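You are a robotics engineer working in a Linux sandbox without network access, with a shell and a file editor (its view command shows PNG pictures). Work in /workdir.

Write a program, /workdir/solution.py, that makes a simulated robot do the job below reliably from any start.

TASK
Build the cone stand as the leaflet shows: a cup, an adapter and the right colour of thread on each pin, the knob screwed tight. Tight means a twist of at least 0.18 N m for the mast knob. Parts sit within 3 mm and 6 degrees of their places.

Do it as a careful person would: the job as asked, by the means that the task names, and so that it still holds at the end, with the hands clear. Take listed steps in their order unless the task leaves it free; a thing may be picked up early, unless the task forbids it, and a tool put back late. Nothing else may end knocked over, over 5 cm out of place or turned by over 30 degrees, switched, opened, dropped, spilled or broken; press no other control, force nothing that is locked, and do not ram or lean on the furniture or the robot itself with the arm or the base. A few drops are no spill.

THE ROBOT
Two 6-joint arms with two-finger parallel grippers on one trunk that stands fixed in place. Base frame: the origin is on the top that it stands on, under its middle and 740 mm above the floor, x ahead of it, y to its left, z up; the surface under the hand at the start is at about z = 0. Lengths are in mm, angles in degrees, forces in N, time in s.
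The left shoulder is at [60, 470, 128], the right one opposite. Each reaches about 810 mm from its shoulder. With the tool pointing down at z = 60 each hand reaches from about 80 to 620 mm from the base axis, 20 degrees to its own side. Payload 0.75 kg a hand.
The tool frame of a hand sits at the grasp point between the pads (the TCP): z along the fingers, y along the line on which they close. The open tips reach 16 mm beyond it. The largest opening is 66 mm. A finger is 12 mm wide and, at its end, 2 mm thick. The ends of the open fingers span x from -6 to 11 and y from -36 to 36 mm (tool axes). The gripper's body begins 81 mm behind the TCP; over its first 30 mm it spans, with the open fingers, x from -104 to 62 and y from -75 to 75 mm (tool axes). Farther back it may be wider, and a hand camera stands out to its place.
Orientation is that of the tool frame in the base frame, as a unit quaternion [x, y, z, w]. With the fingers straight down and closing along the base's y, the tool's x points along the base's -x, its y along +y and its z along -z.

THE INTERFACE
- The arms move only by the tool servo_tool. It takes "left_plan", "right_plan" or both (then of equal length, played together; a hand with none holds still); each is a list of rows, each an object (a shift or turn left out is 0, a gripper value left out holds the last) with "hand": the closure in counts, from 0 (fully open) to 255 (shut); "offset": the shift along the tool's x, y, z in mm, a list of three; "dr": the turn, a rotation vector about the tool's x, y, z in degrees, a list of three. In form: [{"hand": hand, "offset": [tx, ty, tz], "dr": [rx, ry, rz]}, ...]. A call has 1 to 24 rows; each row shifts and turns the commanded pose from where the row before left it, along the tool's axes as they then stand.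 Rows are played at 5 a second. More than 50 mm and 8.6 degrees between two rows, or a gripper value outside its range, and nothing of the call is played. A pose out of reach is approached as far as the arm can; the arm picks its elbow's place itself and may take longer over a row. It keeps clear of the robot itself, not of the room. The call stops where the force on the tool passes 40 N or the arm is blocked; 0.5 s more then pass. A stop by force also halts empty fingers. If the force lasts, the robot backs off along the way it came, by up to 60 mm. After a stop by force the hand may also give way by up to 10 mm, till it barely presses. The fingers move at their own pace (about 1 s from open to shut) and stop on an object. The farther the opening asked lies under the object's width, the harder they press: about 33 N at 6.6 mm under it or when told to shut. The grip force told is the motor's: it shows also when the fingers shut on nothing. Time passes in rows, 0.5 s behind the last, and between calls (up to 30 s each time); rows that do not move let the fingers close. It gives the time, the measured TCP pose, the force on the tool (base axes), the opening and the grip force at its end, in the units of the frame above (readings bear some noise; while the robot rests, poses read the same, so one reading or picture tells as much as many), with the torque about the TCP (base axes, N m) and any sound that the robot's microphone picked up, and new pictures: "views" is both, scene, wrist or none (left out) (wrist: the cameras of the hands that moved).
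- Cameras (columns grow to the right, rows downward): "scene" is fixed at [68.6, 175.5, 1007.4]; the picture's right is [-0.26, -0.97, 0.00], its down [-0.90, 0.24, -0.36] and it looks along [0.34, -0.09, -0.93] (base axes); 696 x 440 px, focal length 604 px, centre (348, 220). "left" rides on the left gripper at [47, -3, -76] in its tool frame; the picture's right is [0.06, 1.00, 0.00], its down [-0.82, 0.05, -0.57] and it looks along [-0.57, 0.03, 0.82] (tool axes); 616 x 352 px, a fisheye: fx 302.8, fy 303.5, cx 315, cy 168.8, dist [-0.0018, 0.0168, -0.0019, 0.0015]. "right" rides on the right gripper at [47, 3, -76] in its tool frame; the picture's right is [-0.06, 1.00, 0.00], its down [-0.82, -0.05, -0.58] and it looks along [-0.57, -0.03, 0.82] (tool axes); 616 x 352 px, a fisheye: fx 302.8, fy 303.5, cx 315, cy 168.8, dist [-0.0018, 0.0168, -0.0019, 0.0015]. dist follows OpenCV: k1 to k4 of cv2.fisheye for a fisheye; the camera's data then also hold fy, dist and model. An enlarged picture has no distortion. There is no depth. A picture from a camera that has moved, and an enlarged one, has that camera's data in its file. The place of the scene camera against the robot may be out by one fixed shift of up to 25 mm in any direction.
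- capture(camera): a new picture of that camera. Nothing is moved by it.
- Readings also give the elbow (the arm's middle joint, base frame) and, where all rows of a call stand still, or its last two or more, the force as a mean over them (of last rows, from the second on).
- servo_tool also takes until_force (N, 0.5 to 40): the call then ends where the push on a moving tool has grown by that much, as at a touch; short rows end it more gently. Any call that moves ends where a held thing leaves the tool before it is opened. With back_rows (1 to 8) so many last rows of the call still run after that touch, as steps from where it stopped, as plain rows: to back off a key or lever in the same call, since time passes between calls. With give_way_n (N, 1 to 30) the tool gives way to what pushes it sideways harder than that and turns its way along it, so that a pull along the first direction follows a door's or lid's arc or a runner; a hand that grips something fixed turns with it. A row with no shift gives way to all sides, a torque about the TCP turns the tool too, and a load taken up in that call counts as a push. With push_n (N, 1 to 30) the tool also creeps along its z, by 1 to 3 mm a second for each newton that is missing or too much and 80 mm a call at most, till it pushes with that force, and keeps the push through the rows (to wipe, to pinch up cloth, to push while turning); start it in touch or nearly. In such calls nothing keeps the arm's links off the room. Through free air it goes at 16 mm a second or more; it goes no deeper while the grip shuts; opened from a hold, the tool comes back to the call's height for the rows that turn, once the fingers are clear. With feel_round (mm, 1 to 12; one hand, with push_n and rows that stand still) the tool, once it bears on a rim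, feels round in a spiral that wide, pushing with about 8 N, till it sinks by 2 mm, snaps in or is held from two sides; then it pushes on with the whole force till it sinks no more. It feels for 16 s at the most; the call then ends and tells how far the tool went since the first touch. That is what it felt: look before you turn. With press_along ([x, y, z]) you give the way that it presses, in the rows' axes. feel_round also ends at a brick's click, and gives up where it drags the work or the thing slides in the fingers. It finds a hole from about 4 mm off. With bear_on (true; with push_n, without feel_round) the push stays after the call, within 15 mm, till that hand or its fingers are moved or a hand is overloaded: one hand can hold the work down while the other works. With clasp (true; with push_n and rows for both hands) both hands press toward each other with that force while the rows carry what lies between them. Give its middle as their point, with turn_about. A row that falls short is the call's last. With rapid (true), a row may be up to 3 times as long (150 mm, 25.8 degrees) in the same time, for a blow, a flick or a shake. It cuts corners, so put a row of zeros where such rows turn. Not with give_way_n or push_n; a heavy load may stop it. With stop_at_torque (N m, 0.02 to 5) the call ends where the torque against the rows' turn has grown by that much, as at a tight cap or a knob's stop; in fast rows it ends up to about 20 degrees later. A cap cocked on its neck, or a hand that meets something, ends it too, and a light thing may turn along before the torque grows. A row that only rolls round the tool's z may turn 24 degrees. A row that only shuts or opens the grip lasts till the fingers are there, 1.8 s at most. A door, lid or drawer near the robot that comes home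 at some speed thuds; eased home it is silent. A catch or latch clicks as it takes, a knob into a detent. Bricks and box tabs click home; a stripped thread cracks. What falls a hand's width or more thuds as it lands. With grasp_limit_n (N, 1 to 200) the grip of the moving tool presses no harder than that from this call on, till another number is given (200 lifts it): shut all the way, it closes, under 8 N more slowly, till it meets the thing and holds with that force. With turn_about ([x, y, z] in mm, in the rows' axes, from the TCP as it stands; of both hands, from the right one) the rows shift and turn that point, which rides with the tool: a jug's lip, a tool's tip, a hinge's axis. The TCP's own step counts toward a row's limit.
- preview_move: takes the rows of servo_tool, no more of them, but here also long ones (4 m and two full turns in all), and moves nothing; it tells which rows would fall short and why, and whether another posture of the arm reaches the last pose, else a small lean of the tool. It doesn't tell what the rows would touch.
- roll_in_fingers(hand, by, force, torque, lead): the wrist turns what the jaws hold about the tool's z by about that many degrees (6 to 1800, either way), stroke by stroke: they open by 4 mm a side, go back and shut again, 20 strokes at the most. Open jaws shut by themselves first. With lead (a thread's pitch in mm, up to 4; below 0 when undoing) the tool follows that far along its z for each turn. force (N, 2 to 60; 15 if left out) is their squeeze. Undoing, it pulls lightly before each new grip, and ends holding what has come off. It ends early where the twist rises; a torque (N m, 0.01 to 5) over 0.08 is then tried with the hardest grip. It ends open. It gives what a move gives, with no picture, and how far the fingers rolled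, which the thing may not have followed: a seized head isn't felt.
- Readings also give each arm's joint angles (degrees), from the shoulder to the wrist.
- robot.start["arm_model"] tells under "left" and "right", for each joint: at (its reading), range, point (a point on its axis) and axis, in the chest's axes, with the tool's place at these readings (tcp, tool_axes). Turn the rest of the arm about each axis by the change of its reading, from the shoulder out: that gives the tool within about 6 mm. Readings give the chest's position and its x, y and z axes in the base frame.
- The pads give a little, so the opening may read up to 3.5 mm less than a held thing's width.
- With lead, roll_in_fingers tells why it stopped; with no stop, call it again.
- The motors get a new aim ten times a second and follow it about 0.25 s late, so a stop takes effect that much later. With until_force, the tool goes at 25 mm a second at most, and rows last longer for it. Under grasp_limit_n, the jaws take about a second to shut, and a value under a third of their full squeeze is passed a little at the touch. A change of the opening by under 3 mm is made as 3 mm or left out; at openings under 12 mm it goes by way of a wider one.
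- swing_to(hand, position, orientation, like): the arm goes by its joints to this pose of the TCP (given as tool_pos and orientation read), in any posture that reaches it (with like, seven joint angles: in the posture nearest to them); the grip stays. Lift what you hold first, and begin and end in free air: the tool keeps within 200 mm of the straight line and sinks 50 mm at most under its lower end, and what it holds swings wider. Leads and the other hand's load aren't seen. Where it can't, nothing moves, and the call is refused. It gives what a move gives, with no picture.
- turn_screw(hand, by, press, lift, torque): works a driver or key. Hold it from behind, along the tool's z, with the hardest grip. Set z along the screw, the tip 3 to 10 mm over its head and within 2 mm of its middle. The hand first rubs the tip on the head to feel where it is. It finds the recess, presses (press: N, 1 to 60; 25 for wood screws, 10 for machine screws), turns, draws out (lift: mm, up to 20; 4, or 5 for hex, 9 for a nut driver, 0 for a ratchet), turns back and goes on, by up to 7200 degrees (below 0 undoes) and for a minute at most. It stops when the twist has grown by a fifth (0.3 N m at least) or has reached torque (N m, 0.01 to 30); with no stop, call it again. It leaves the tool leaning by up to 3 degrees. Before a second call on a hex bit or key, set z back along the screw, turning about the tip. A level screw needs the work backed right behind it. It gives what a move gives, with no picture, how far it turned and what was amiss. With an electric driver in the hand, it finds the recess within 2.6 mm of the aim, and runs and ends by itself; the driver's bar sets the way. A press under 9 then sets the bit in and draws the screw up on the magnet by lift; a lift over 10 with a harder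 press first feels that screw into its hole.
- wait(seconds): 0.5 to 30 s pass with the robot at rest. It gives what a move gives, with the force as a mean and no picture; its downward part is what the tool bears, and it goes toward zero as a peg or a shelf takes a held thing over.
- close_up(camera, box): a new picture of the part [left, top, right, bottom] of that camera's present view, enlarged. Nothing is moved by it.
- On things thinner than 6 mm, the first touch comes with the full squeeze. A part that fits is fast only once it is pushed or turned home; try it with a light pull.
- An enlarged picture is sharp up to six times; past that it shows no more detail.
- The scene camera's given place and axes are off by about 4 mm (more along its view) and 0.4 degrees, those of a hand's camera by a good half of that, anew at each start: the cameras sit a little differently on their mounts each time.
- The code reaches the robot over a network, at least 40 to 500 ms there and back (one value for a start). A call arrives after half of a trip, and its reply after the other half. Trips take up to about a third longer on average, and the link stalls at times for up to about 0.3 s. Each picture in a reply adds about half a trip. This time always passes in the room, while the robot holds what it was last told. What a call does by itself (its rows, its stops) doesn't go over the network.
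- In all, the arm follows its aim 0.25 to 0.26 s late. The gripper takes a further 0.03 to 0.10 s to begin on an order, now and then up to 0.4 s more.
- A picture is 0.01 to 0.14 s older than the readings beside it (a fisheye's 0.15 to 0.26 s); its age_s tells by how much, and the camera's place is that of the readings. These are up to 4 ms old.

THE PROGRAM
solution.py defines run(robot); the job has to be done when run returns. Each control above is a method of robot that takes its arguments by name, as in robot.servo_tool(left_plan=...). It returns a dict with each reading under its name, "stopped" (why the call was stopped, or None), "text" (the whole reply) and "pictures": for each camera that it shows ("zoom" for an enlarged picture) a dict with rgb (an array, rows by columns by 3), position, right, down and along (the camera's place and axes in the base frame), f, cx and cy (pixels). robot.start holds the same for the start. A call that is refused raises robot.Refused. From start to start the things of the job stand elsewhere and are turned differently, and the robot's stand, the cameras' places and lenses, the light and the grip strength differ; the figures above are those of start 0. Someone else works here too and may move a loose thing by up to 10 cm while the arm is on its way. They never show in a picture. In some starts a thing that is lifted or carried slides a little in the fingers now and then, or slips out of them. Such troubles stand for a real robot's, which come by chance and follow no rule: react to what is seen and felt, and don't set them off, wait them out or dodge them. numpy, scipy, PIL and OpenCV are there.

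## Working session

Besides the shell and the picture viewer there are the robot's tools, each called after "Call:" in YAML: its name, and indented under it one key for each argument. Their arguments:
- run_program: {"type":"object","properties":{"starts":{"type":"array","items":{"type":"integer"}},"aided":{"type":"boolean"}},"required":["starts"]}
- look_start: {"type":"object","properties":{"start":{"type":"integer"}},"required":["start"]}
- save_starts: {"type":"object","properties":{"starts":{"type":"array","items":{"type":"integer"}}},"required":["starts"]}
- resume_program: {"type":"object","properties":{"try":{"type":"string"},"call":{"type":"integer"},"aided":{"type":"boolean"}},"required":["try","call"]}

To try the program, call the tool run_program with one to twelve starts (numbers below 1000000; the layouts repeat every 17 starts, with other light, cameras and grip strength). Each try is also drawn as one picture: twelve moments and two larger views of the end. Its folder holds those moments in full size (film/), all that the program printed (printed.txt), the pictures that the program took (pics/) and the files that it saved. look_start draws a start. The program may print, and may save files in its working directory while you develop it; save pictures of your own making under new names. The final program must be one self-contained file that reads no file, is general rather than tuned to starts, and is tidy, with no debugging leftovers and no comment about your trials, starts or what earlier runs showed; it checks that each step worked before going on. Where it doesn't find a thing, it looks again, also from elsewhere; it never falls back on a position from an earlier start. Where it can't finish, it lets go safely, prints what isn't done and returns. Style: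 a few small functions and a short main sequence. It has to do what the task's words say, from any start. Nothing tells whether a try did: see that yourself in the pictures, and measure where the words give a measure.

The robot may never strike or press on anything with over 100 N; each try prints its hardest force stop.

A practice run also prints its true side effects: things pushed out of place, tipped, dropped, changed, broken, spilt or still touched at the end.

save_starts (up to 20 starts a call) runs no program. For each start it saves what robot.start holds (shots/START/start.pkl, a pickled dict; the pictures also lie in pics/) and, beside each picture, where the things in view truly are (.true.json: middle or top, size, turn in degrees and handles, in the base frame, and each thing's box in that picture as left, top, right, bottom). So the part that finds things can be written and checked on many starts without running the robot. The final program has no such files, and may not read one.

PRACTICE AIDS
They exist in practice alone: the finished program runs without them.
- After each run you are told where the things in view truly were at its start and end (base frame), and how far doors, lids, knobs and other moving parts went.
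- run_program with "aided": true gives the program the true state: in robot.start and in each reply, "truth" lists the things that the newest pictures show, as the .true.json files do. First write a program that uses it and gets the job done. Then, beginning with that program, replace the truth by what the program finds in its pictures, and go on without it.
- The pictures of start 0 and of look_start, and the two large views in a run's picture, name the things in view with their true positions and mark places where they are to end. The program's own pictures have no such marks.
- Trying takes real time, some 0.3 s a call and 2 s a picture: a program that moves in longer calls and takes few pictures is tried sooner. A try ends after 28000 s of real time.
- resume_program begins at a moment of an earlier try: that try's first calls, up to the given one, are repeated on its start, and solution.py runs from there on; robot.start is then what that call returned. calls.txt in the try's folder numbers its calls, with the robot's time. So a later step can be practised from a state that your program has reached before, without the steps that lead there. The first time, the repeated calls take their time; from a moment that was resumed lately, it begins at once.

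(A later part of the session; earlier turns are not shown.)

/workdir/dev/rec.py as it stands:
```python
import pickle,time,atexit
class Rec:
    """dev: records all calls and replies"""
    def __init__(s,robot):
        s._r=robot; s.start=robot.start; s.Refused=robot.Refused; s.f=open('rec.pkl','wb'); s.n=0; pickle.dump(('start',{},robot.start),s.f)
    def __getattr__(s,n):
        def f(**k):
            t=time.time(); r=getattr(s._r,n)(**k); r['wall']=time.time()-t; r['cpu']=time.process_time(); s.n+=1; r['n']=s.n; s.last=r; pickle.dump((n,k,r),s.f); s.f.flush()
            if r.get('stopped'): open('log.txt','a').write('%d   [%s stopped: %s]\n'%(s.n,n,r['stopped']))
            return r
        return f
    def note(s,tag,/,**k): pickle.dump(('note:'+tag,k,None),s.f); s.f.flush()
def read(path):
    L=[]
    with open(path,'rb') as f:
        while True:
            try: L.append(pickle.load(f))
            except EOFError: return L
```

```bash
cd /workdir; cat runs/024_start0/log.txt | cut -c1-200 | tail -n +3 | grep -v "fit say\| trim "
```

```text
477   fit gauge knob score=0.80 tries=10 moved=[ 0.41  0.02  3.25 -0.04 -1.67  0.  ]
480   fit witness mast score=0.79 tries=10 moved=[-0.67  2.24 -0.17 -0.02 -0.02  0.35]
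483   fit witness mast score=0.74 tries=10 moved=[ 0.5  -0.58 -0.01  0.01 -0.04 -1.81]
483   fit witness knob score=0.62 tries=10 moved=[ 0.36  0.18  1.18 -0.75 -0.97  0.01]
493 trimmed at=[-0.55 -0.73 14.84] q=[ 44.92  21.02  59.42   1.06 102.44 -43.24]
494 dipped at=[ 0.37  0.95 -2.05] q=[ 44.91  21.94  59.54   0.95 102.2  -43.29] force=[ 1.4 -0.5  1.9]
495 in Tq=0.02 q=-43.20 heard=None bar=-0.53 tr={'mast': (0.0, 1, 115.0), 'bar': (-91.0, 1, 196.0), 'knob': (-17.0, 1, 214.0)}
497 first Tq=0.06 q=-161.30 heard=None bar=-1.26 tr={'mast': (-1.0, 1, 115.0), 'bar': (-91.0, 1, 196.0), 'knob': (-135.0, 1, 214.0)}
505 stroke Tq=0.04 q=-161.40 heard=None bar=-3.63 tr={'mast': (-3.0, 0, 116.0), 'bar': (-94.0, 0, 196.0), 'knob': (-98.0, 0, 213.0)}
510 stroke Tq=0.07 q=-161.40 heard=None bar=-4.07 tr={'mast': (-3.0, 0, 116.0), 'bar': (-94.0, 0, 196.0), 'knob': (-61.0, 0, 213.0)}
516 stroke Tq=0.04 q=-161.30 heard=None bar=None tr=None
522 stroke Tq=0.06 q=-161.40 heard=None bar=None tr=None
526 stroke Tq=0.04 q=-161.60 heard=None bar=None tr=None
530 stroke Tq=0.01 q=-161.30 heard=None bar=None tr=None
534   [servo_tool stopped: stopped in row 10 (left hand): the torque grew by the amount asked; the commanded pose is now the measured one]
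535 stroke Tq=0.00 q=30.10 heard=None bar=-4.33 tr={'mast': (-1.0, 0, 115.0), 'bar': (-94.0, 0, 196.0), 'knob': (-17.0, 0, 208.0)}
540 gripped Tq=-0.03 q=161.50 heard=None bar=-4.00 tr={'mast': (0.0, 0, 115.0), 'bar': (-94.0, 0, 195.0), 'knob': (-17.0, 0, 208.0)}
541 slow Tq=0.03 q=159.50 heard=None bar=None tr=None
542 slow Tq=0.21 q=156.80 heard=None bar=None tr=None
543 slow Tq=0.23 q=153.80 heard=None bar=None tr=None
544 slow Tq=0.28 q=151.10 heard=None bar=None tr=None
545 slow Tq=0.28 q=147.90 heard=None bar=None tr=None
546 slow Tq=0.35 q=145.00 heard=None bar=None tr=None
547 tight Tq=0.35 q=145.00 heard=None bar=-5.56 tr={'mast': (-4.0, 0, 115.0), 'bar': (-98.0, 0, 195.0), 'knob': (-34.0, 0, 208.0)}
549 back Tq=-0.05 q=146.40 heard=None bar=-4.31 tr={'mast': (-3.0, 0, 115.0), 'bar': (-96.0, 0, 196.0), 'knob': (-32.0, 0, 208.0)}
551 back Tq=-0.03 q=148.60 heard=None bar=-4.09 tr={'mast': (0.0, 0, 115.0), 'bar': (-94.0, 0, 196.0), 'knob': (-30.0, 0, 208.0)}
553 back Tq=-0.03 q=151.30 heard=None bar=-1.56 tr={'mast': (2.0, 0, 115.0), 'bar': (-91.0, 0, 196.0), 'knob': (-27.0, 0, 208.0)}
555 back Tq=-0.22 q=153.20 heard=None bar=-0.02 tr={'mast': (4.0, 0, 115.0), 'bar': (-90.0, 0, 196.0), 'knob': (-26.0, 0, 208.0)}
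557 open Tq=-0.04 q=154.00 heard=None bar=-2.44 tr={'mast': (1.0, 0, 115.0), 'bar': (-92.0, 0, 195.0), 'knob': (-28.0, 0, 208.0)}
559 clear Tq=0.00 q=154.10 heard=None bar=-2.45 tr={'mast': (1.0, 0, 115.0), 'bar': (-92.0, 0, 195.0), 'knob': (-28.0, 0, 208.0)}
```

```bash
cd /workdir && grep "fit aim base" runs/012_start0/log.txt | cut -c1-110 | head -14; grep "fit sight\|fit gauge" runs/012_start0/log.txt | awk '{print $3,$4,$5,$6}' | sed 's/tries.*//; s/score=//' | sort | awk '{k=$1" "$2; a[k]=a[k]" "$NF} END{for(k in a) print k,a[k]}' | sort; grep -n "left the tool" -A3 runs/013_start0/log.txt | head; cd dev; python3 - <<'E'
from rec import read
L=read('/workdir/runs/013_start0/rec.pkl')
for n,k,r in L:
    if r and r.get('stopped'): print(n,r['stopped'],r['left_grip_width'],r['right_grip_width'],r.get('heard'),r['left_tool_pos'],r['right_tool_pos'])
E
```

```text
55   fit aim base score=0.93 tries=2 moved=[-0.7  -0.41  0.    0.    0.   -0.05]
79   fit aim base score=0.89 tries=2 moved=[-0.16  0.63  0.    0.    0.   -0.02]
103   fit aim base score=0.91 tries=2 moved=[ 0.78  0.06  0.   -0.   -0.    0.05]
130   fit aim base score=0.91 tries=2 moved=[ 0.2  -0.08  0.   -0.    0.    0.01]
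155   fit aim base score=0.94 tries=2 moved=[-0.78 -0.46  0.    0.    0.    0.02]
175   fit aim base score=0.91 tries=2 moved=[ 0.17  0.68  0.    0.   -0.   -0.07]
200   fit aim base score=0.90 tries=2 moved=[ 0.95 -0.99  0.   -0.   -0.    0.06]
227   fit aim base score=0.93 tries=2 moved=[-0.43  0.4  -0.   -0.    0.   -0.01]
277   fit aim base score=0.94 tries=2 moved=[-0.58 -0.11  0.    0.    0.    0.01]
299   fit aim base score=0.96 tries=2 moved=[-0.12 -0.04  0.    0.    0.   -0.06]
325   fit aim base score=0.93 tries=2 moved=[ 0.27  0.23 -0.    0.    0.   -0.01]
349   fit aim base score=0.90 tries=2 moved=[ 0.63 -0.09 -0.    0.    0.    0.07]
372   fit aim base score=0.73 tries=10 moved=[-1.4  -0.07 -0.    0.    0.   -0.31]
gauge adapter  0.66 0.85 0.87 0.87
gauge blue  0.84
gauge cup  0.69 0.78 0.81 0.82
gauge green  0.76
gauge mast  0.68
gauge red  0.88 0.89
gauge yellow  0.88
sight adapter  0.85 0.89 0.89 0.89 0.91 0.91 0.91 0.91
sight blue  0.88 0.89
sight cup  0.85 0.86 0.86 0.89 0.90 0.90 0.91 0.92
sight green  0.84 0.88
sight mast  0.79 0.82
sight red  0.83 0.91 0.91 0.91
sight yellow  0.89 0.89
24:441   [servo_tool stopped: stopped in row 6 (left hand): the held thing left the tool; the commanded pose is now the measured one]
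servo_tool stopped in row 6 (left hand): the held thing left the tool; the commanded pose is now the measured one 0.0 66.0 None [197.1, 1.6, 113.0] [229.5, -425.1, 249.2]
```

```bash
cd /workdir; ls; wc -l src/*.py dev/*.py; cat dev/build.sh; cat src/a_geom.py src/b_arm.py
```

```text
__pycache__
dev
pics
runs
shots
solution.py
src
start0
    68 src/a_geom.py
   237 src/b_arm.py
    97 src/c_shapes.py
   102 src/d_parts.py
   158 src/e_vision.py
   196 src/f_cell.py
   236 src/g_work.py
    43 src/z_dev.py
    45 dev/d_parts_dims.py
     9 dev/ed.py
    29 dev/geo.py
    83 dev/gt.py
    25 dev/kin.py
     8 dev/mk.py
    13 dev/mont.py
    59 dev/off.py
    18 dev/rec.py
    17 dev/replay.py
     8 dev/sf.py
  1137 dev/sol.py
    10 dev/t1.py
    28 dev/t10.py
    12 dev/t11.py
     8 dev/t12.py
    14 dev/t13.py
    10 dev/t14.py
    16 dev/t15.py
    12 dev/t16.py
     4 dev/t17.py
    10 dev/t18.py
     7 dev/t19.py
    30 dev/t2.py
    12 dev/t3.py
    24 dev/t4.py
    12 dev/t5.py
    22 dev/t6.py
    10 dev/t7.py
    26 dev/t8.py
    96 dev/t9.py
    14 dev/tab.py
    26 dev/x1.py
    29 dev/x2.py
     7 dev/x3.py
     7 dev/x4.py
    15 dev/x5.py
    29 dev/x6.py
    16 dev/x7.py
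  3094 total
#!/bin/bash
# build.sh [test file]: solution.py = sources + optional dev main
cd /workdir; cat src/*.py > dev/sol.py
if [ -n "$1" ]; then (cat dev/sol.py; echo "import sys; sys.path.insert(0,'/workdir/dev'); from rec import Rec; np.set_printoptions(precision=2,suppress=True,linewidth=170)"; cat $1) > solution.py; else cp dev/sol.py solution.py; fi
python3 -m py_compile solution.py
"""Builds the cone stand: cups, adapters, thread cones, mast, guide bar and knob, in the leaflet's order.

Lengths are in mm, poses are 4x4 matrices in the base frame, angles are in degrees unless they are joint angles.
"""
import functools
import itertools

import cv2
import numpy as np
from scipy.spatial import ConvexHull
from scipy.spatial.transform import Rotation

X, Y, Z = np.eye(3)
inv = np.linalg.inv
norm = np.linalg.norm


class Trouble(Exception):
    """A step did not work out."""


# ---------------------------------------------------------------- poses

def pose(at=(0, 0, 0), axes=np.eye(3)):
    result = np.eye(4)
    result[:3, :3], result[:3, 3] = axes, at
    return result


def shift(*offset):
    return pose(np.ravel(offset))


def turn(axis, degrees):
    return pose(axes=cv2.Rodrigues(np.asarray(axis, float) * np.radians(degrees))[0])


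def apply(frame, points):
    return np.asarray(points, float) @ frame[:3, :3].T + frame[:3, 3]


def nudged(frame, step):
    """The frame shifted by step[:3] and turned about its own origin by the rotation vector step[3:]."""
    return pose(frame[:3, 3] + step[:3], turn(step[3:], 1)[:3, :3] @ frame[:3, :3])


def gap(start, end):
    """The step that nudges start to end."""
    rotation = Rotation.from_matrix(end[:3, :3] @ start[:3, :3].T)
    return np.r_[end[:3, 3] - start[:3, 3], rotation.as_rotvec(degrees=True)]


def unit(vectors):
    return vectors / (norm(vectors, axis=-1, keepdims=True) + 1e-12)


def heading(vector):
    return np.degrees(np.arctan2(vector[1], vector[0]))


def angle_about(axis, start, end):
    return np.arctan2(np.linalg.det([axis, start, end]), start @ end - (start @ axis) * (end @ axis))


def hand_down(yaw, tilt=0.0):
    """Fingers down and the camera looking toward yaw; tilt swings the fingers that way too."""
    return turn(Z, yaw) @ turn(Y, 180 - tilt)


# ---------------------------------------------------------------- arms

WRIST_LEVER, ROLL_LIMIT = 195, 162


class Chain:
    """Kinematics of one arm, in the terms of its own readings."""
    JOINTS = [0, 1, 3, 4, 5, 6]

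    def __init__(self, start, side):
        model = start['arm_model'][side]
        chest = pose(start['chest position'], np.transpose(start['chest axes']))
        self.at = np.radians(model['at'])[self.JOINTS]
        self.low, self.high = np.radians(model['range'])[self.JOINTS].T
        self.points = apply(chest, model['point'])[self.JOINTS]
        self.axes = unit(np.array(model['axis'])[self.JOINTS] @ chest[:3, :3].T)
        self.tool = chest @ pose(model['tcp'], Rotation.from_matrix(np.transpose(model['tool_axes'])).as_matrix())

    def forward(self, q):
        """The tool's pose, and the joints' places and axes."""
        frame, points, axes = np.eye(4), [], []
        for point, axis, angle in zip(self.points, self.axes, q - self.at):
            points.append(apply(frame, point))
            axes.append(frame[:3, :3] @ axis)
            rotation = cv2.Rodrigues(axis * angle)[0]
            frame = frame @ pose(point - rotation @ point, rotation)
        return frame @ self.tool, np.array(points), np.array(axes)

    def inverse(self, goal):
        """Joint angles with the elbow up and the wrist bent down, or None out of reach."""
        a, shoulder = self.axes, self.points[1]
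        upper, fore = self.points[2] - shoulder, self.points[4] - self.points[2]
        motion = goal @ inv(self.tool)
        wrist = apply(motion, self.points[4]) - shoulder
        cosine = (wrist @ wrist - upper @ upper - fore @ fore) / (2 * norm(upper) * norm(fore))
        if abs(cosine) > 1:
            return None
        d, bend = np.zeros(6), angle_about(a[2], upper, fore)
        spin = lambda j: cv2.Rodrigues(a[j] * d[j])[0]
        d[0] = angle_about(a[0], upper + fore, wrist)
        d[2] = np.sign(bend) * np.arccos(cosine) - bend
        d[1] = angle_about(a[1], upper + spin(2) @ fore, spin(0).T @ wrist)
        rest = (spin(0) @ spin(1) @ spin(2)).T @ motion[:3, :3]
        bend = angle_about(a[4], a[3], a[5])
        d[4] = np.sign(bend) * np.arccos(np.clip(a[3] @ rest @ a[5], -1, 1)) - bend
        d[3] = angle_about(a[3], spin(4) @ a[5], rest @ a[5])
        d[5] = angle_about(a[5], a[4], (spin(3) @ spin(4)).T @ rest @ a[4])
        return (self.at + d + np.pi) % (2 * np.pi) - np.pi

    def load(self, q):
        """The weight's torque on each joint, roughly, in N m."""
        tool, points, axes = self.forward(q)
        knots = np.array([points[1], points[2], points[4], tool[:3, 3]])
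        weights = np.array([[1, 1, 1], [1, 1, 1], [0, 1, 1], [0, 0, 1], [0, 0, 1], [0, 0, 0]]) * [0.0128, 0.0128, 0.0088]
        levers = weights @ (knots[1:] + knots[:-1]) / 2 - weights.sum(1)[:, None] * points
        return (np.cross(Z, levers) * axes).sum(1)


class Arm:
    """Moves one arm to true poses, allowing for its calibration, its sag and its joints' friction."""

    def __init__(self, robot, side, reply):
        self.robot, self.side, self.chain = robot, side, Chain(robot.start, side)
        self.errors = np.zeros(18)  # the stand's place, the joints' zeros, the camera's place
        self.reply = reply  # the robot's last reply, shared by the arms
        self.nominal_mount = inv(self.read_pose()) @ camera_pose(robot.start['pictures'][side])
        self.aim = None  # the commanded joint angles, while they are known
        self.load = self.held = None  # the thing in the fingers, and its pose in the tool frame
        # Each joint rests behind its aim by: a constant + a share of its load + friction against its last motion.
        self.lag = np.array([[0, 0, .27], [0, -.125, .62], [0, -.135, .55], [0, -.3, .2], [0, -.3, .2], [0, 0, .35]])
        self.lag_cov = np.array([np.diag([.01, share ** 2, .01]) for share in (0, .03, .03, .3, .3, 0)])

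    def read_pose(self):
        reply, side = self.reply, self.side
        return pose(reply[side + '_tool_pos'], Rotation.from_quat(reply[side + '_orientation']).as_matrix())

    @property
    def q(self):
        return self.chain.inverse(self.read_pose())

    @property
    def width(self):
        return self.reply[self.side + '_grip_width']

    @property
    def stand(self):
        foot = shift(self.chain.points[1])
        return nudged(foot, self.errors[:6]) @ inv(foot)

    @property
    def mount(self):
        return nudged(self.nominal_mount, self.errors[12:])

    def tool(self, q=None):
        """Where the tool truly is at these readings."""
        return self.stand @ self.chain.forward((self.q if q is None else q) + np.radians(self.errors[6:12]))[0]

    def joints(self, goal):
        """The readings at which the tool truly is at the goal, or None if that is beyond a comfortable reach."""
        q = self.chain.inverse(inv(self.stand) @ goal)
        if q is None:
            return None
        q -= np.radians(self.errors[6:12])
        low = np.maximum(self.chain.low + 0.06, np.radians([-180, -180, 19, -180, 12, -180]))
        return q if (q > low).all() and (q < self.chain.high - 0.06).all() else None

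    def call(self, control, **arguments):
        reply = getattr(self.robot, control)(**arguments)
        self.reply.clear()
        self.reply.update(reply)
        if self.reply['stopped'] or control != 'servo_tool' and control != 'wait':
            self.aim = None
        return self.reply

    def servo(self, rows, **options):
        return self.call('servo_tool', **{self.side + '_plan': rows}, **options)

    def aim_for(self, q, ways=np.zeros(6)):
        """The joint angles to command for the arm to get to q, with its joints moving these ways."""
        return q + np.radians((self.lag * np.c_[np.ones(6), self.chain.load(q), ways]).sum(1))

    def take_aim(self):
        """Makes the command known, if it isn't, by giving the one that holds the arm where it is."""
        if self.aim is None:
            aim = self.aim_for(self.q)
            goal = self.chain.forward(aim)[0]
            self.call('swing_to', hand=self.side, position=goal[:3, 3].tolist(), like=self.reply[self.side + '_joint angles'],
                      orientation=Rotation.from_matrix(goal[:3, :3]).as_quat().tolist())
            self.aim = aim

    def play(self, aims):
        """Sends the aims as rows."""
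        poses, self.aim = [self.chain.forward(aim)[0] for aim in (self.aim, *aims)], aims[-1]
        steps = [gap(np.eye(4), inv(start) @ end) for start, end in zip(poses, poses[1:])]
        for first in range(0, len(steps), 24):
            if self.servo([dict(offset=step[:3].tolist(), dr=step[3:].tolist()) for step in steps[first:first + 24]])['stopped']:
                raise Trouble('a move was stopped: ' + self.reply['stopped'])

    def follow(self, path, free=True, joints=True):
        """Runs the joints along a path, one point a row, then eases off the friction so that the arm stays put."""
        self.take_aim()
        start, ways, aims = self.q, np.zeros(6), []
        last = start.copy()
        for q in path:
            moving = abs(q - last) > np.radians(0.03)
            ways[moving], last[moving] = np.sign(q - last)[moving], q[moving]
            aims.append(self.aim_for(q, ways))
        self.play(np.where(joints, aims + aims[-1:] * 2 + [self.aim_for(path[-1])], self.aim))
        if free:
            self.learn_lag(path[-1], ways, abs(self.q - start) > np.radians(0.5))

    def learn_lag(self, wanted, ways, moved):
        missing = np.degrees(wanted - self.q)
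        for j, terms in enumerate(np.c_[np.ones(6), self.chain.load(wanted), ways]):
            if moved[j] and abs(missing[j]) < 1:
                cov = self.lag_cov[j] + np.diag([4e-4, 0, 1e-4])
                gain = cov @ terms / (terms @ cov @ terms + 0.02)
                self.lag[j] += gain * missing[j]
                self.lag_cov[j] = cov - np.outer(gain, terms @ cov)

    def route(self, *stations):
        """Rows of joint positions along straight lines in the joints."""
        path = []
        for start, end in zip(stations, stations[1:]):
            fine = [self.chain.forward(q)[0] for q in np.linspace(start, end, 9)]
            rows = 8 * max(max(norm(step[:3]) / 36, norm(step[3:]) / 6.5) for step in map(gap, fine, fine[1:]))
            path += [start + (end - start) * share for share in ramp(rows)]
        return path

    def slide(self, *goals, pace=20, free=True):
        """Goes through the goals along straight lines, by at most pace mm a row."""
        path = []
        for start, goal in zip((self.tool(), *goals), goals):
            step = gap(start, goal)
            path += [self.joints(nudged(start, step * share)) for share in ramp(max(norm(step[:3]) / pace, norm(step[3:]) / 4))]
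        if any(q is None for q in path):
            raise Trouble('a pose is out of reach')
        self.follow(path, free)

    def settle(self, goal, within=0.5):
        """Goes to the goal again and again, till the tool rests that near to it sideways."""
        for _ in range(8):
            miss = gap(self.tool(), goal)
            if norm(miss[:2]) < within and abs(miss[2]) < 2 and norm(miss[3:]) < 0.5:
                break
            self.slide(goal, pace=10)

    def steps_to(self, point, target):
        """The turns of the shoulder and of the wrist that bring a point of the tool frame to the target."""
        (_, points, axes), here, steps = self.chain.forward(self.q), apply(self.tool(), point), np.zeros(6)
        steps[[1, 3, 4]] = np.linalg.solve(np.cross(axes, here - points)[[1, 3, 4]].T, target - here)
        return steps

    def trim(self, point, target, within):
        """Bends the wrist, which moves finest, till the shoulder alone will bring the point that near to the target."""
        extra = np.zeros(6)
        for _ in range(12):
            steps = self.steps_to(point, target) * (0, 0, 0, 1, 1, 0)
            note('trim', steps=np.degrees(steps[3:5]), extra=np.degrees(extra[3:5]))
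            if norm(steps) * WRIST_LEVER < within:
                break
            steps *= abs(steps) * WRIST_LEVER > within * 0.6
            extra *= extra * steps > 0
            self.follow([self.q + steps + extra], joints=steps != 0)
            extra += 0.7 * self.steps_to(point, target) * (self.steps_to(point, target) * steps > 0)

    def dip(self, point, target):
        """Lowers the point to the target's height by the shoulder alone, so that no other joint's friction sways it."""
        start, steps = self.q, self.steps_to(point, target) * (0, 1, 0, 0, 0, 0)
        self.follow([start + steps * share for share in ramp(np.degrees(steps[1]) / 0.25)], free=False, joints=steps != 0)

    def roll(self, angle, pace, sink=0.0, **options):
        """Rolls the wrist toward a joint angle for one call, by at most pace a row; tells whether it was stopped."""
        self.take_aim()
        way = np.clip(np.degrees(self.aim[5]) - angle, -24 * pace, 24 * pace)
        rows = int(abs(way) / pace - 1e-6) + 1
        self.aim = None if sink else self.aim - np.radians([0, 0, 0, 0, 0, way])
        return self.servo([dict(dr=[0, 0, way / rows], offset=[0, 0, sink / rows])] * rows, **options)['stopped']

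    def open(self, width):
        self.servo([dict(hand=int(255 * max(0, 1 - width / 66))), {}])

    def shut(self, force):
        self.servo([dict(hand=255), {}, {}], grasp_limit_n=force)


def ramp(rows):
    """Shares of a move, at most 1/rows apart, that start and end gently."""
    steps = np.r_[0.5, np.ones(max(0, int(np.ceil(rows - 1.3)))), 0.55, 0.25] if rows > 0.4 else np.ones(1)
    return np.cumsum(steps) / steps.sum()


def camera_pose(picture):
    axes = np.transpose([picture['right'], picture['down'], picture['along']])
    return pose(picture['position'], Rotation.from_matrix(axes).as_matrix())
```

```bash
cd /workdir; cat src/c_shapes.py src/d_parts.py
```

```text
# ---------------------------------------------------------------- shapes

def block(xs, ys, zs):
    return np.array(list(itertools.product(xs, ys, zs)), float)


def lathe(*profile, x=0.0, sides=36):
    """The corners of a round piece, from pairs of radius and height."""
    angles = np.arange(sides) * 2 * np.pi / sides
    ring = np.c_[np.cos(angles), np.sin(angles)] * 2 / (1 + np.cos(np.pi / sides))
    return np.vstack([np.c_[ring * radius + (x, 0), np.full(sides, height)] for radius, height in profile])


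def disc(radius, height, **options):
    return lathe((radius, height - 0.02), (radius, height), **options)


def patch(xs, ys, height):
    return block(xs, ys, (height - 0.02, height))


def edges(corners, tint, spacing, above=-1.0):
    """Rows along the edges of a convex piece: point, direction, both faces' normals and the tint it stands out in."""
    hull, rows = ConvexHull(corners), []
    for face, neighbours in enumerate(hull.neighbors):
        for k, other in enumerate(neighbours):
            first, second = hull.equations[[face, other], :3]
            a, b = corners[np.delete(hull.simplices[face], k)]
            if other > face and first @ second < 0.9999 and norm(b - a) > 0.3 and min(a[2], b[2]) > above:
                count = int(np.ceil(norm(b - a) / spacing))
                rows += [[a + (b - a) * (i + 0.5) / count, unit(b - a), first, second, tint] for i in range(count)]
    return np.array(rows)


def skin(corners, spacing):
    """The corners of a convex piece, and points spread over its faces."""
    points = [corners]
    for triangle in corners[ConvexHull(corners).simplices]:
        n = int(np.ceil(norm(triangle - np.roll(triangle, 1, 0), axis=1).max() / spacing))
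        points.append(np.array([(i, j, n - i - j) for i in range(n + 1) for j in range(n + 1 - i)]) @ triangle / n)
    points = np.vstack(points)
    return points[np.unique(np.round(points / spacing), axis=0, return_index=True)[1]]


class Shape:
    """Convex solids, which block the way and the sight, and outlines, which show in pictures."""

    def __init__(self, solids, outlines=()):
        self.planes = [np.unique(ConvexHull(corners).equations.round(5), axis=0) for corners in solids]
        self.skin = np.vstack([skin(corners, max(7, np.ptp(corners, axis=0).max() / 30)) for corners in solids])
        self.bounds = self.skin.min(0), self.skin.max(0)
        self.middle, self.radius = np.mean(self.bounds, 0), norm(np.ptp(self.skin, axis=0)) / 2
        self.edges = np.vstack([edges(*outline) for outline in outlines]) if outlines else None


class Thing:
    """A shape at a place."""

    def __init__(self, shape, place):
        self.shape, self.pose = shape, place

    @property
    def middle(self):
        return apply(self.pose, self.shape.middle)

    def distance(self, points, most=25.0):
        """About how far the nearest of the points is from the thing."""
        local = apply(inv(self.pose), points)
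        low, high = self.shape.bounds
        local = local[((local > low - most) & (local < high + most)).all(1)]
        return min((local @ planes[:, :3].T + planes[:, 3]).max(1).min(initial=most) for planes in self.shape.planes)

    def hides(self, points, eye, margin):
        """Which of the points the thing, grown by the margin, hides from the eye."""
        points, eye = apply(inv(self.pose), points), apply(inv(self.pose), eye)
        near = norm(np.cross(unit(points - eye), self.shape.middle - eye), axis=1) < self.shape.radius + 3
        hidden = np.zeros(len(points), bool)
        for planes in self.shape.planes if near.any() else ():
            height = points[near] @ planes[:, :3].T + planes[:, 3] - margin
            sinking = (points[near] - eye) @ planes[:, :3].T + 1e-9
            enters = np.where(sinking > 0, height / sinking, 0).max(1, initial=0)
            leaves = np.where(sinking < 0, height / sinking, 1).min(1, initial=1)
            hidden[near] |= enters < leaves
        return hidden


@functools.cache
def fingers(width):
    """The fingers in the tool frame, at a whole number of millimetres of opening."""
    finger = np.vstack([block((-6, 6), (0, 2), [16]), block((-28, 28), (1.5, 25), (-48, -58)), block((-24, 24), (2, 27), [-82])])
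    return Shape([(finger + Y * width / 2) * (1, side, 1) for side in (-1, 1)])


PALM = Shape([block((-26, 26), (-77, 77), (-81, -113)), block((30, 64), (-14, 14), (-79, -113)),
              np.vstack([block([-106], (-28, 28), (-83, -118)), block([-25], (-28, 28), (-102, -152))]),
              block((-42, 42), (-44, 44), (-113, -230))])

# ---------------------------------------------------------------- the kit

# Tints: mixes of red, green and blue in which a piece is brighter than what lies round it. ANY is brighter or darker.
LIGHT, ANY, YELLOW, TEAL, ORANGE = np.array([[.33, .34, .33], [0, 0, 0], [.7, .3, -1], [-1, .6, .4], [.8, -.6, -.2]])
PINS = (-114, -52, 52, 114)  # pins 1 to 4 along the base's x; its numbered strip lies toward -y
MAT_TOP, PLATE_TOP, SOCKET_TOP, PIN_TOP, CUP_FLOOR, SHOULDER, STUD_TOP, BAR_TOP = 8, 13, 43, 68, 3, 170, 188, 9
UPRIGHT, ON_ITS_SIDE = np.eye(4), turn(Y, 90)


class Kind(Shape):
    """A part of the kit, with how it shows from above, how it can rest and how it is held."""
    width, play, twins = 0, 0.7, range(0, 360, 15)  # twins: the turns about its own z that leave it the same

    def __init__(self, name, solids, outlines, tint, footprint, rests=(UPRIGHT,), yaws=(0,), **holding):
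        super().__init__(solids, outlines)
        self.name, self.tint, self.footprint = name, np.array(tint), footprint
        self.rests = [turn(Z, yaw) @ rest for rest in rests for yaw in (yaws if rest is not UPRIGHT or not self.round else [0])]
        self.__dict__.update(holding)

    @property
    def round(self):
        return self.footprint[0] == self.footprint[1]

    def resting(self, turned, place):
        """Its pose when it is turned like this and rests on the point."""
        middle = apply(turned, self.middle)
        return shift(place - np.r_[middle[:2], apply(turned, self.skin)[:, 2].min()]) @ turned

    def grasp(self, tilt, short=0):
        """The tool's pose on it, with the point at its grip height lying depth beyond the TCP."""
        return shift(Z * self.height) @ hand_down(0, tilt) @ shift(-Z * (self.depth + short))


def base_kind():
    ball = lathe(*[(np.cos(a), np.sin(a)) for a in np.radians(np.arange(-80, 81, 20))], sides=12) * 4.4
    plate = (block((-145.6, 145.6), (-35.6, 35.6), (4.4, 8.6))[:, None] + ball).reshape(-1, 3)
    solids = [block((-147.5, 147.5), (-37.5, 37.5), (0, 12.6)), block((-12.5, 12.5), (-12.5, 12.5), (12, 42.6))]
    outlines = [(plate, -LIGHT, 7, 6), (patch((-140.1, 140.1), (-38, -28.9), PLATE_TOP), (.7, .3, 0), 4.5),
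                (patch((-6.45, 6.45), (-6.45, 6.45), 42.7), -LIGHT, 2)]
    pins = [lathe((3, 12), (3, PIN_TOP), x=x, sides=8) for x in PINS]
    return Kind('base', solids + pins, outlines, -LIGHT, (300, 80), yaws=(0, 180))


def mat_kind():
    border = patch((-312, 312), (-152.1, 152.1), 7.8)
    return Kind('mat', [block((-318, 318), (-158, 158), (0, MAT_TOP))], [(border, -YELLOW, 10)], (-.7, 0, 1), (630, 310))


def cup_kind():
    outlines = [(disc(25.5, 11.2, sides=48), LIGHT, 9), (disc(23.2, 11.2, sides=24), -LIGHT, 9), (disc(25.4, 0.1, sides=36), ANY, 9),
                (disc(3.4, 3.2, sides=16), -LIGHT, 9)]
    wall = [apply(turn(Z, yaw), block((23, 25), (-7, 7), (0, 11))) for yaw in range(0, 360, 36)]
    return Kind('cup', wall + [lathe((25, 0), (25, CUP_FLOOR), sides=12)], outlines, LIGHT, (51, 51),
                height=6, depth=12, width=51, force=10, tilts=(0, 10, 18))


def adapter_kind():
    body = lathe((10.95, 0.3), (10.95, 12), (7.8, 35.7))
    return Kind('adapter', [body], [(body, ORANGE, 2.5), (disc(3.4, 36.2, sides=16), (-.8, -.2, 0), 9)], ORANGE, (22, 22),
                (UPRIGHT, ON_ITS_SIDE), range(0, 360, 45), height=10, depth=9, width=22, force=15, tilts=(0, 10, 20))


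def cone_kind(colour, tint):
    thread = lathe((20, 7), (16.05, 59.3), (10.5, 63))
    solids = [thread, lathe((20.5, 0), (20.5, 4)), lathe((9.5, 60), (9.5, 67.4), sides=12)]
    return Kind(colour + ' cone', solids, [(thread, tint, 3.5), (disc(7.2, 67.6, sides=16), -LIGHT, 9)], tint, (40, 40),
                (UPRIGHT, turn(Y, 95)), range(0, 360, 45), height=40, depth=10, width=35, force=15, tilts=(0, 10, 20, 30))


def mast_kind():
    pieces = [block((-5.75, 5.75), (-5.75, 5.75), (0.1, 169.75)), block((-3.75, 3.75), (-3.75, 3.75), (169.75, 176.75)),
              lathe((2.9, 176.75), (2.9, 186.4), (2.05, STUD_TOP), sides=16)]
    outlines = [(piece, ANY, spacing) for piece, spacing in zip(pieces, (3.5, 1.5, 1.5))]
    return Kind('mast', pieces, outlines, (-.5, 0, 1.5), (176, 12),
                (ON_ITS_SIDE,), (0, 180), height=52, depth=8, width=12, force=30, play=0.3, tilts=(60,), twins=range(0, 360, 90))


def bar_kind():
    plank = np.vstack([block((-124.5, 124.5), (-10.9, 10.9), (0, 8.8)), block((-129, 129), (-7.5, 7.5), (0, 8.8))])
    outlines = [(plank, TEAL, 6), (patch((-4.55, 4.55), (-4.55, 4.55), 8.8), -LIGHT, 1.5)]
    return Kind('bar', [plank], outlines + [(disc(4.5, BAR_TOP, x=x, sides=16), -TEAL, 9) for x in PINS], TEAL, (258, 22),
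                height=4.5, depth=8, width=22, force=30, play=0.35, tilts=(0, 10, 20), twins=(0, 180))


def knob_kind():
    pieces = [lathe((13.05, 5), (13.05, 15), (12.2, 16), sides=48), lathe((7.8, 0), (7.8, 5), sides=24)]
    return Kind('knob', pieces, [(piece, -LIGHT, 2.5) for piece in pieces], -LIGHT, (26, 26),
                (UPRIGHT, ON_ITS_SIDE), range(0, 360, 45), height=10, depth=10, width=26, force=20, play=0.3, tilts=(0,))


BASE, MAT, CUP, ADAPTER, MAST, BAR, KNOB = (
    make() for make in (base_kind, mat_kind, cup_kind, adapter_kind, mast_kind, bar_kind, knob_kind))
CONES = [cone_kind('red', (.9, -.9, 0)), cone_kind('yellow', (.3, .6, -.9)),
         cone_kind('green', (-.7, 1, -.3)), cone_kind('blue', (-.7, -.2, .9))]
# What to keep clear of: the leaflet and the bins, in the mat's frame, and the camera's post, in the base frame.
FURNITURE = Shape([np.vstack([block((-213, 213), (170, 330), [0]), block((-213, 213), (262, 285), [290])]),
                   block((-520, -334), (-210, 165), (0, 75))])
# The wooden rests under the mast and the bar, in their frames.
RESTS = {MAST: Shape([block((6, 16), (-20, 20), (z - 6, z + 6)) for z in (24, 159)]),
         BAR: Shape([block((x - 6, x + 6), (-20, 20), (-10, 0)) for x in (-72, 72)])}
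POST = Shape([lathe((60, 0), (45, 60), sides=8), lathe((35, 0), (35, 700), sides=8)])
```

```bash
cd /workdir; cat src/e_vision.py
```

```text
# ---------------------------------------------------------------- seeing

class View:
    """An undistorted picture from a hand's camera, taking in so many millimetres round a point."""

    def __init__(self, arm, point, radius):
        fisheye = arm.robot.start['pictures'][arm.side]
        rows, columns = fisheye['rgb'].shape[:2]
        ray = apply(inv(arm.tool() @ arm.mount), point)
        wanted = unit(ray[:2]) * fisheye['f'] * np.arctan2(norm(ray[:2]), ray[2]) + (fisheye['cx'], fisheye['cy'])
        spot = np.clip(wanted, (150, 41), (columns - 150, rows - 41))
        half = np.clip(fisheye['f'] * np.arctan2(radius, norm(ray)) + abs(wanted - spot).max(), 55, 235)
        spot[0] = np.clip(spot[0], half + 1, columns - half - 1)
        box = np.r_[spot - (half, 40), spot + (half, 40)].astype(int).tolist()
        self.read(arm, arm.robot.close_up(camera=arm.side, box=box)['pictures']['zoom'])
        self.n = getattr(DEV.get('rec'), 'n', 0)

    def read(self, arm, picture):
        self.arm, self.rgb, self.f, self.centre = arm, picture['rgb'], picture['f'], np.array([picture['cx'], picture['cy']])
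        self.fix = np.eye(4)  # corrects the camera's pose, where a thing in the picture tells it better
        self.q, self.hand = arm.chain.inverse(camera_pose(picture) @ inv(arm.nominal_mount)), fingers(round(arm.width))

    @property
    def tool(self):
        return self.fix @ self.arm.tool(self.q)

    @property
    def camera(self):
        return self.tool @ self.arm.mount

    def pixels(self, rays):
        return rays[..., :2] / np.maximum(rays[..., 2:], 1e-3) * self.f + self.centre

    def shows(self, points, things=()):
        """Which points lie in the picture, in front of the fingers and the things."""
        camera = self.camera
        pixels = self.pixels(apply(inv(camera), points))
        shown = ((pixels > 3) & (pixels < np.array(self.rgb.shape[1::-1]) - 4)).all(1)
        for thing, margin in [(Thing(self.hand, self.tool), 1)] + [(thing, -0.3) for thing in things]:
            shown[shown] = ~thing.hides(points[shown], camera[:3, 3], margin)
        return shown

    def colours(self, pixels):
        return cv2.remap(self.rgb, pixels.astype(np.float32), None, cv2.INTER_LINEAR, borderMode=cv2.BORDER_REPLICATE).astype(float)


class Trace:
    """The edges in a view that lie within reach (pixels) of a thing's outline."""

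    def __init__(self, view, thing, things, reach):
        self.view, self.thing = view, thing
        frame, rows = self.frame(), thing.shape.edges
        facing = np.einsum('ni,nki->nk', inv(frame)[:3, 3] - rows[:, 0], rows[:, 2:4]) > 0
        rows = rows[facing[:, 0] != facing[:, 1]]
        rows = rows[view.shows(apply(thing.pose, rows[:, 0]), {thing, *things})]
        self.expected, self.points, self.normals, self.levels = len(rows), rows[:0, 0], np.zeros((0, 2)), np.zeros(0)
        if not len(rows):
            return
        rays = apply(frame, rows[:, 0])
        across = np.cross(rows[:, 1] @ frame[:3, :3].T, rays)
        across *= np.sign((across * ((rows[:, 2] + rows[:, 3]) @ frame[:3, :3].T)).sum(1))[:, None]
        pixels, normals = view.pixels(rays), unit(across[:, :2])
        steps = np.arange(-reach - 2, reach + 2.1, 0.5)
        line = pixels[:, None] + steps[:, None] * normals[:, None]
        profile = np.mean([view.colours(line + normals[:, None, ::-1] * (side, -side)) for side in (-2, -1, 0, 1, 2)], 0)
        fall = (profile[:, :-6] + profile[:, 1:-5] + profile[:, 2:-4] - profile[:, 4:-2] - profile[:, 5:-1] - profile[:, 6:]) / 3
        fall = np.where(rows[:, 4].any(1)[:, None], (fall * rows[:, None, 4]).sum(-1), norm(fall, axis=2) / 3 ** 0.5)
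        before, peak, after, steps = fall[:, :-2], fall[:, 1:-1], fall[:, 2:], steps[4:-4]
        merit = np.where((peak >= before) & (peak > after), peak, 0) * np.exp(-(steps / reach) ** 2)
        best = np.arange(len(rows)), merit.argmax(1)
        offsets = steps[best[1]] + 0.25 * (before - after)[best] / np.minimum((before - 2 * peak + after)[best], -1e-6)
        found = (merit[best] > 0) & (peak[best] > 4.5)
        self.points, self.normals = rows[found, 0], normals[found]
        self.levels = ((pixels * normals).sum(1) + offsets)[found]

    def frame(self):
        return inv(self.view.camera) @ self.thing.pose

    def misses(self):
        """How far each edge found lies off the outline, in pixels."""
        return (self.view.pixels(apply(self.frame(), self.points)) * self.normals).sum(1) - self.levels


def solve(sights, things, assign, spread, reaches, state=None):
    """Fits the unknowns that assign() sets, spread about zero, to the edges of (view, thing) pairs; gives the last traces."""
    state = np.zeros(len(spread)) if state is None else state
    for reach in reaches:
        assign(state)
        traces = [Trace(view, thing, things, reach) for view, thing in sights]
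        misses, slopes = np.concatenate([trace.misses() for trace in traces]), []
        for step in np.eye(len(state)) * 0.01:
            assign(state + step)
            slopes.append((np.concatenate([trace.misses() for trace in traces]) - misses) / 0.01)
        slopes, step = np.transpose(slopes), np.zeros(len(state))
        for width in np.geomspace(reach, reach / 4, 5):
            weights = 1 / (reach ** 2 / 4) / (1 + ((misses + slopes @ step) / width) ** 2) ** 2
            step = -np.linalg.solve((slopes.T * weights) @ slopes + np.diag(spread ** -2.0),
                                    (slopes.T * weights) @ misses + state / spread ** 2)
        state += step
    assign(state)
    return traces


def agreement(traces):
    """The share of the outline in sight that has an edge right on it."""
    hits = sum((abs(trace.misses()) < 0.8 + trace.view.f * 0.25 / norm(trace.frame()[:3, 3])).sum() for trace in traces)
    return hits / (sum(trace.expected for trace in traces) + 8)


def locate(thing, views, things, spread, pivot=None, tries=10):
    """Moves the thing to where the views show it best; spread holds the doubt about its shifts and turns at the pivot."""
    pivot, start, spread = shift(thing.middle) if pivot is None else pivot, thing.pose, np.array(spread, float)
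    offsets, fits = np.random.default_rng(0).normal(size=(tries, 6)) * spread, []

    def assign(state):
        thing.pose = pivot @ nudged(np.eye(4), state) @ inv(pivot) @ start
    for attempt, offset in enumerate(offsets):
        state, reaches = offset * (attempt > 1), (6, 4, 3, 3) if attempt == 1 else (20, 12, 7, 4, 3)
        score = agreement(solve([(view, thing) for view in views], things, assign, spread, reaches, state))
        fits.append((score - 0.01 * norm(state / spread), score, thing.pose))
        if attempt > 0 and max(fit[1] for fit in fits) > 0.8:
            break
    _, score, thing.pose = max(fits, key=lambda fit: fit[0])
    if tries > 1: note_fit(thing, start, views, things, spread, pivot, score, len(fits))
    return score


def chart(views, things, tint, height):
    """A grid of places over the table, the tint that the views show there at a height, and where they show it."""
    grid = np.dstack(np.meshgrid(np.arange(80, 700, 3.0), np.arange(-420, 580, 3.0), [height]))
    total, weight = 0, 0
    for view in views:
        rays = apply(inv(view.camera), grid)
        share = view.shows(grid.reshape(-1, 3), things).reshape(grid.shape[:2]) * (300 / norm(rays, axis=2)) ** 4
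        total, weight = total + share * (view.colours(view.pixels(rays)) @ tint), weight + share
    seen, tones = weight > 0, total / (weight + 1e-9)
    return grid[..., :2], np.where(seen, tones, np.median(tones[seen])), seen


def blobs(kind, views, things, height):
    """The places and yaws of patches with the kind's tint and footprint, the likeliest first."""
    grid, tones, seen = chart(views, things, kind.tint, height)
    half, border = np.array(kind.footprint) / 2, np.clip(min(kind.footprint) / 2, 7, 20)
    yaws, scores = [0] if kind.round else range(0, 180, 3), []
    span = np.arange(-(n := int(norm(half + border) / 3)), n + 1) * 3
    for yaw in yaws:
        local = np.dstack(np.meshgrid(span, span)) @ turn(Z, yaw)[:2, :2]
        beyond = norm(local, axis=2) - half[0] if kind.round else (abs(local) - half).max(2)
        inside, ring = beyond < 0, (beyond >= 0) & (beyond < border)
        ways = ((0, 1), (0, -1), (1, 0), (-1, 0))[:4 if kind.round else 2]
        sides = [ring & (unit(local) @ way > 0.7 * kind.round) for way in ways]
        scores.append(np.min([cv2.filter2D(tones, -1, inside / inside.sum() - side / side.sum()) for side in sides], 0))
    best, turns = np.max(scores, 0) * seen, np.argmax(scores, 0)
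    while best.max() > 4:
        spot = np.unravel_index(best.argmax(), best.shape)
        yield grid[spot], yaws[turns[spot]]
        best[norm(grid - grid[spot], axis=2) < max(30, min(kind.footprint) * 0.8)] = 0
```

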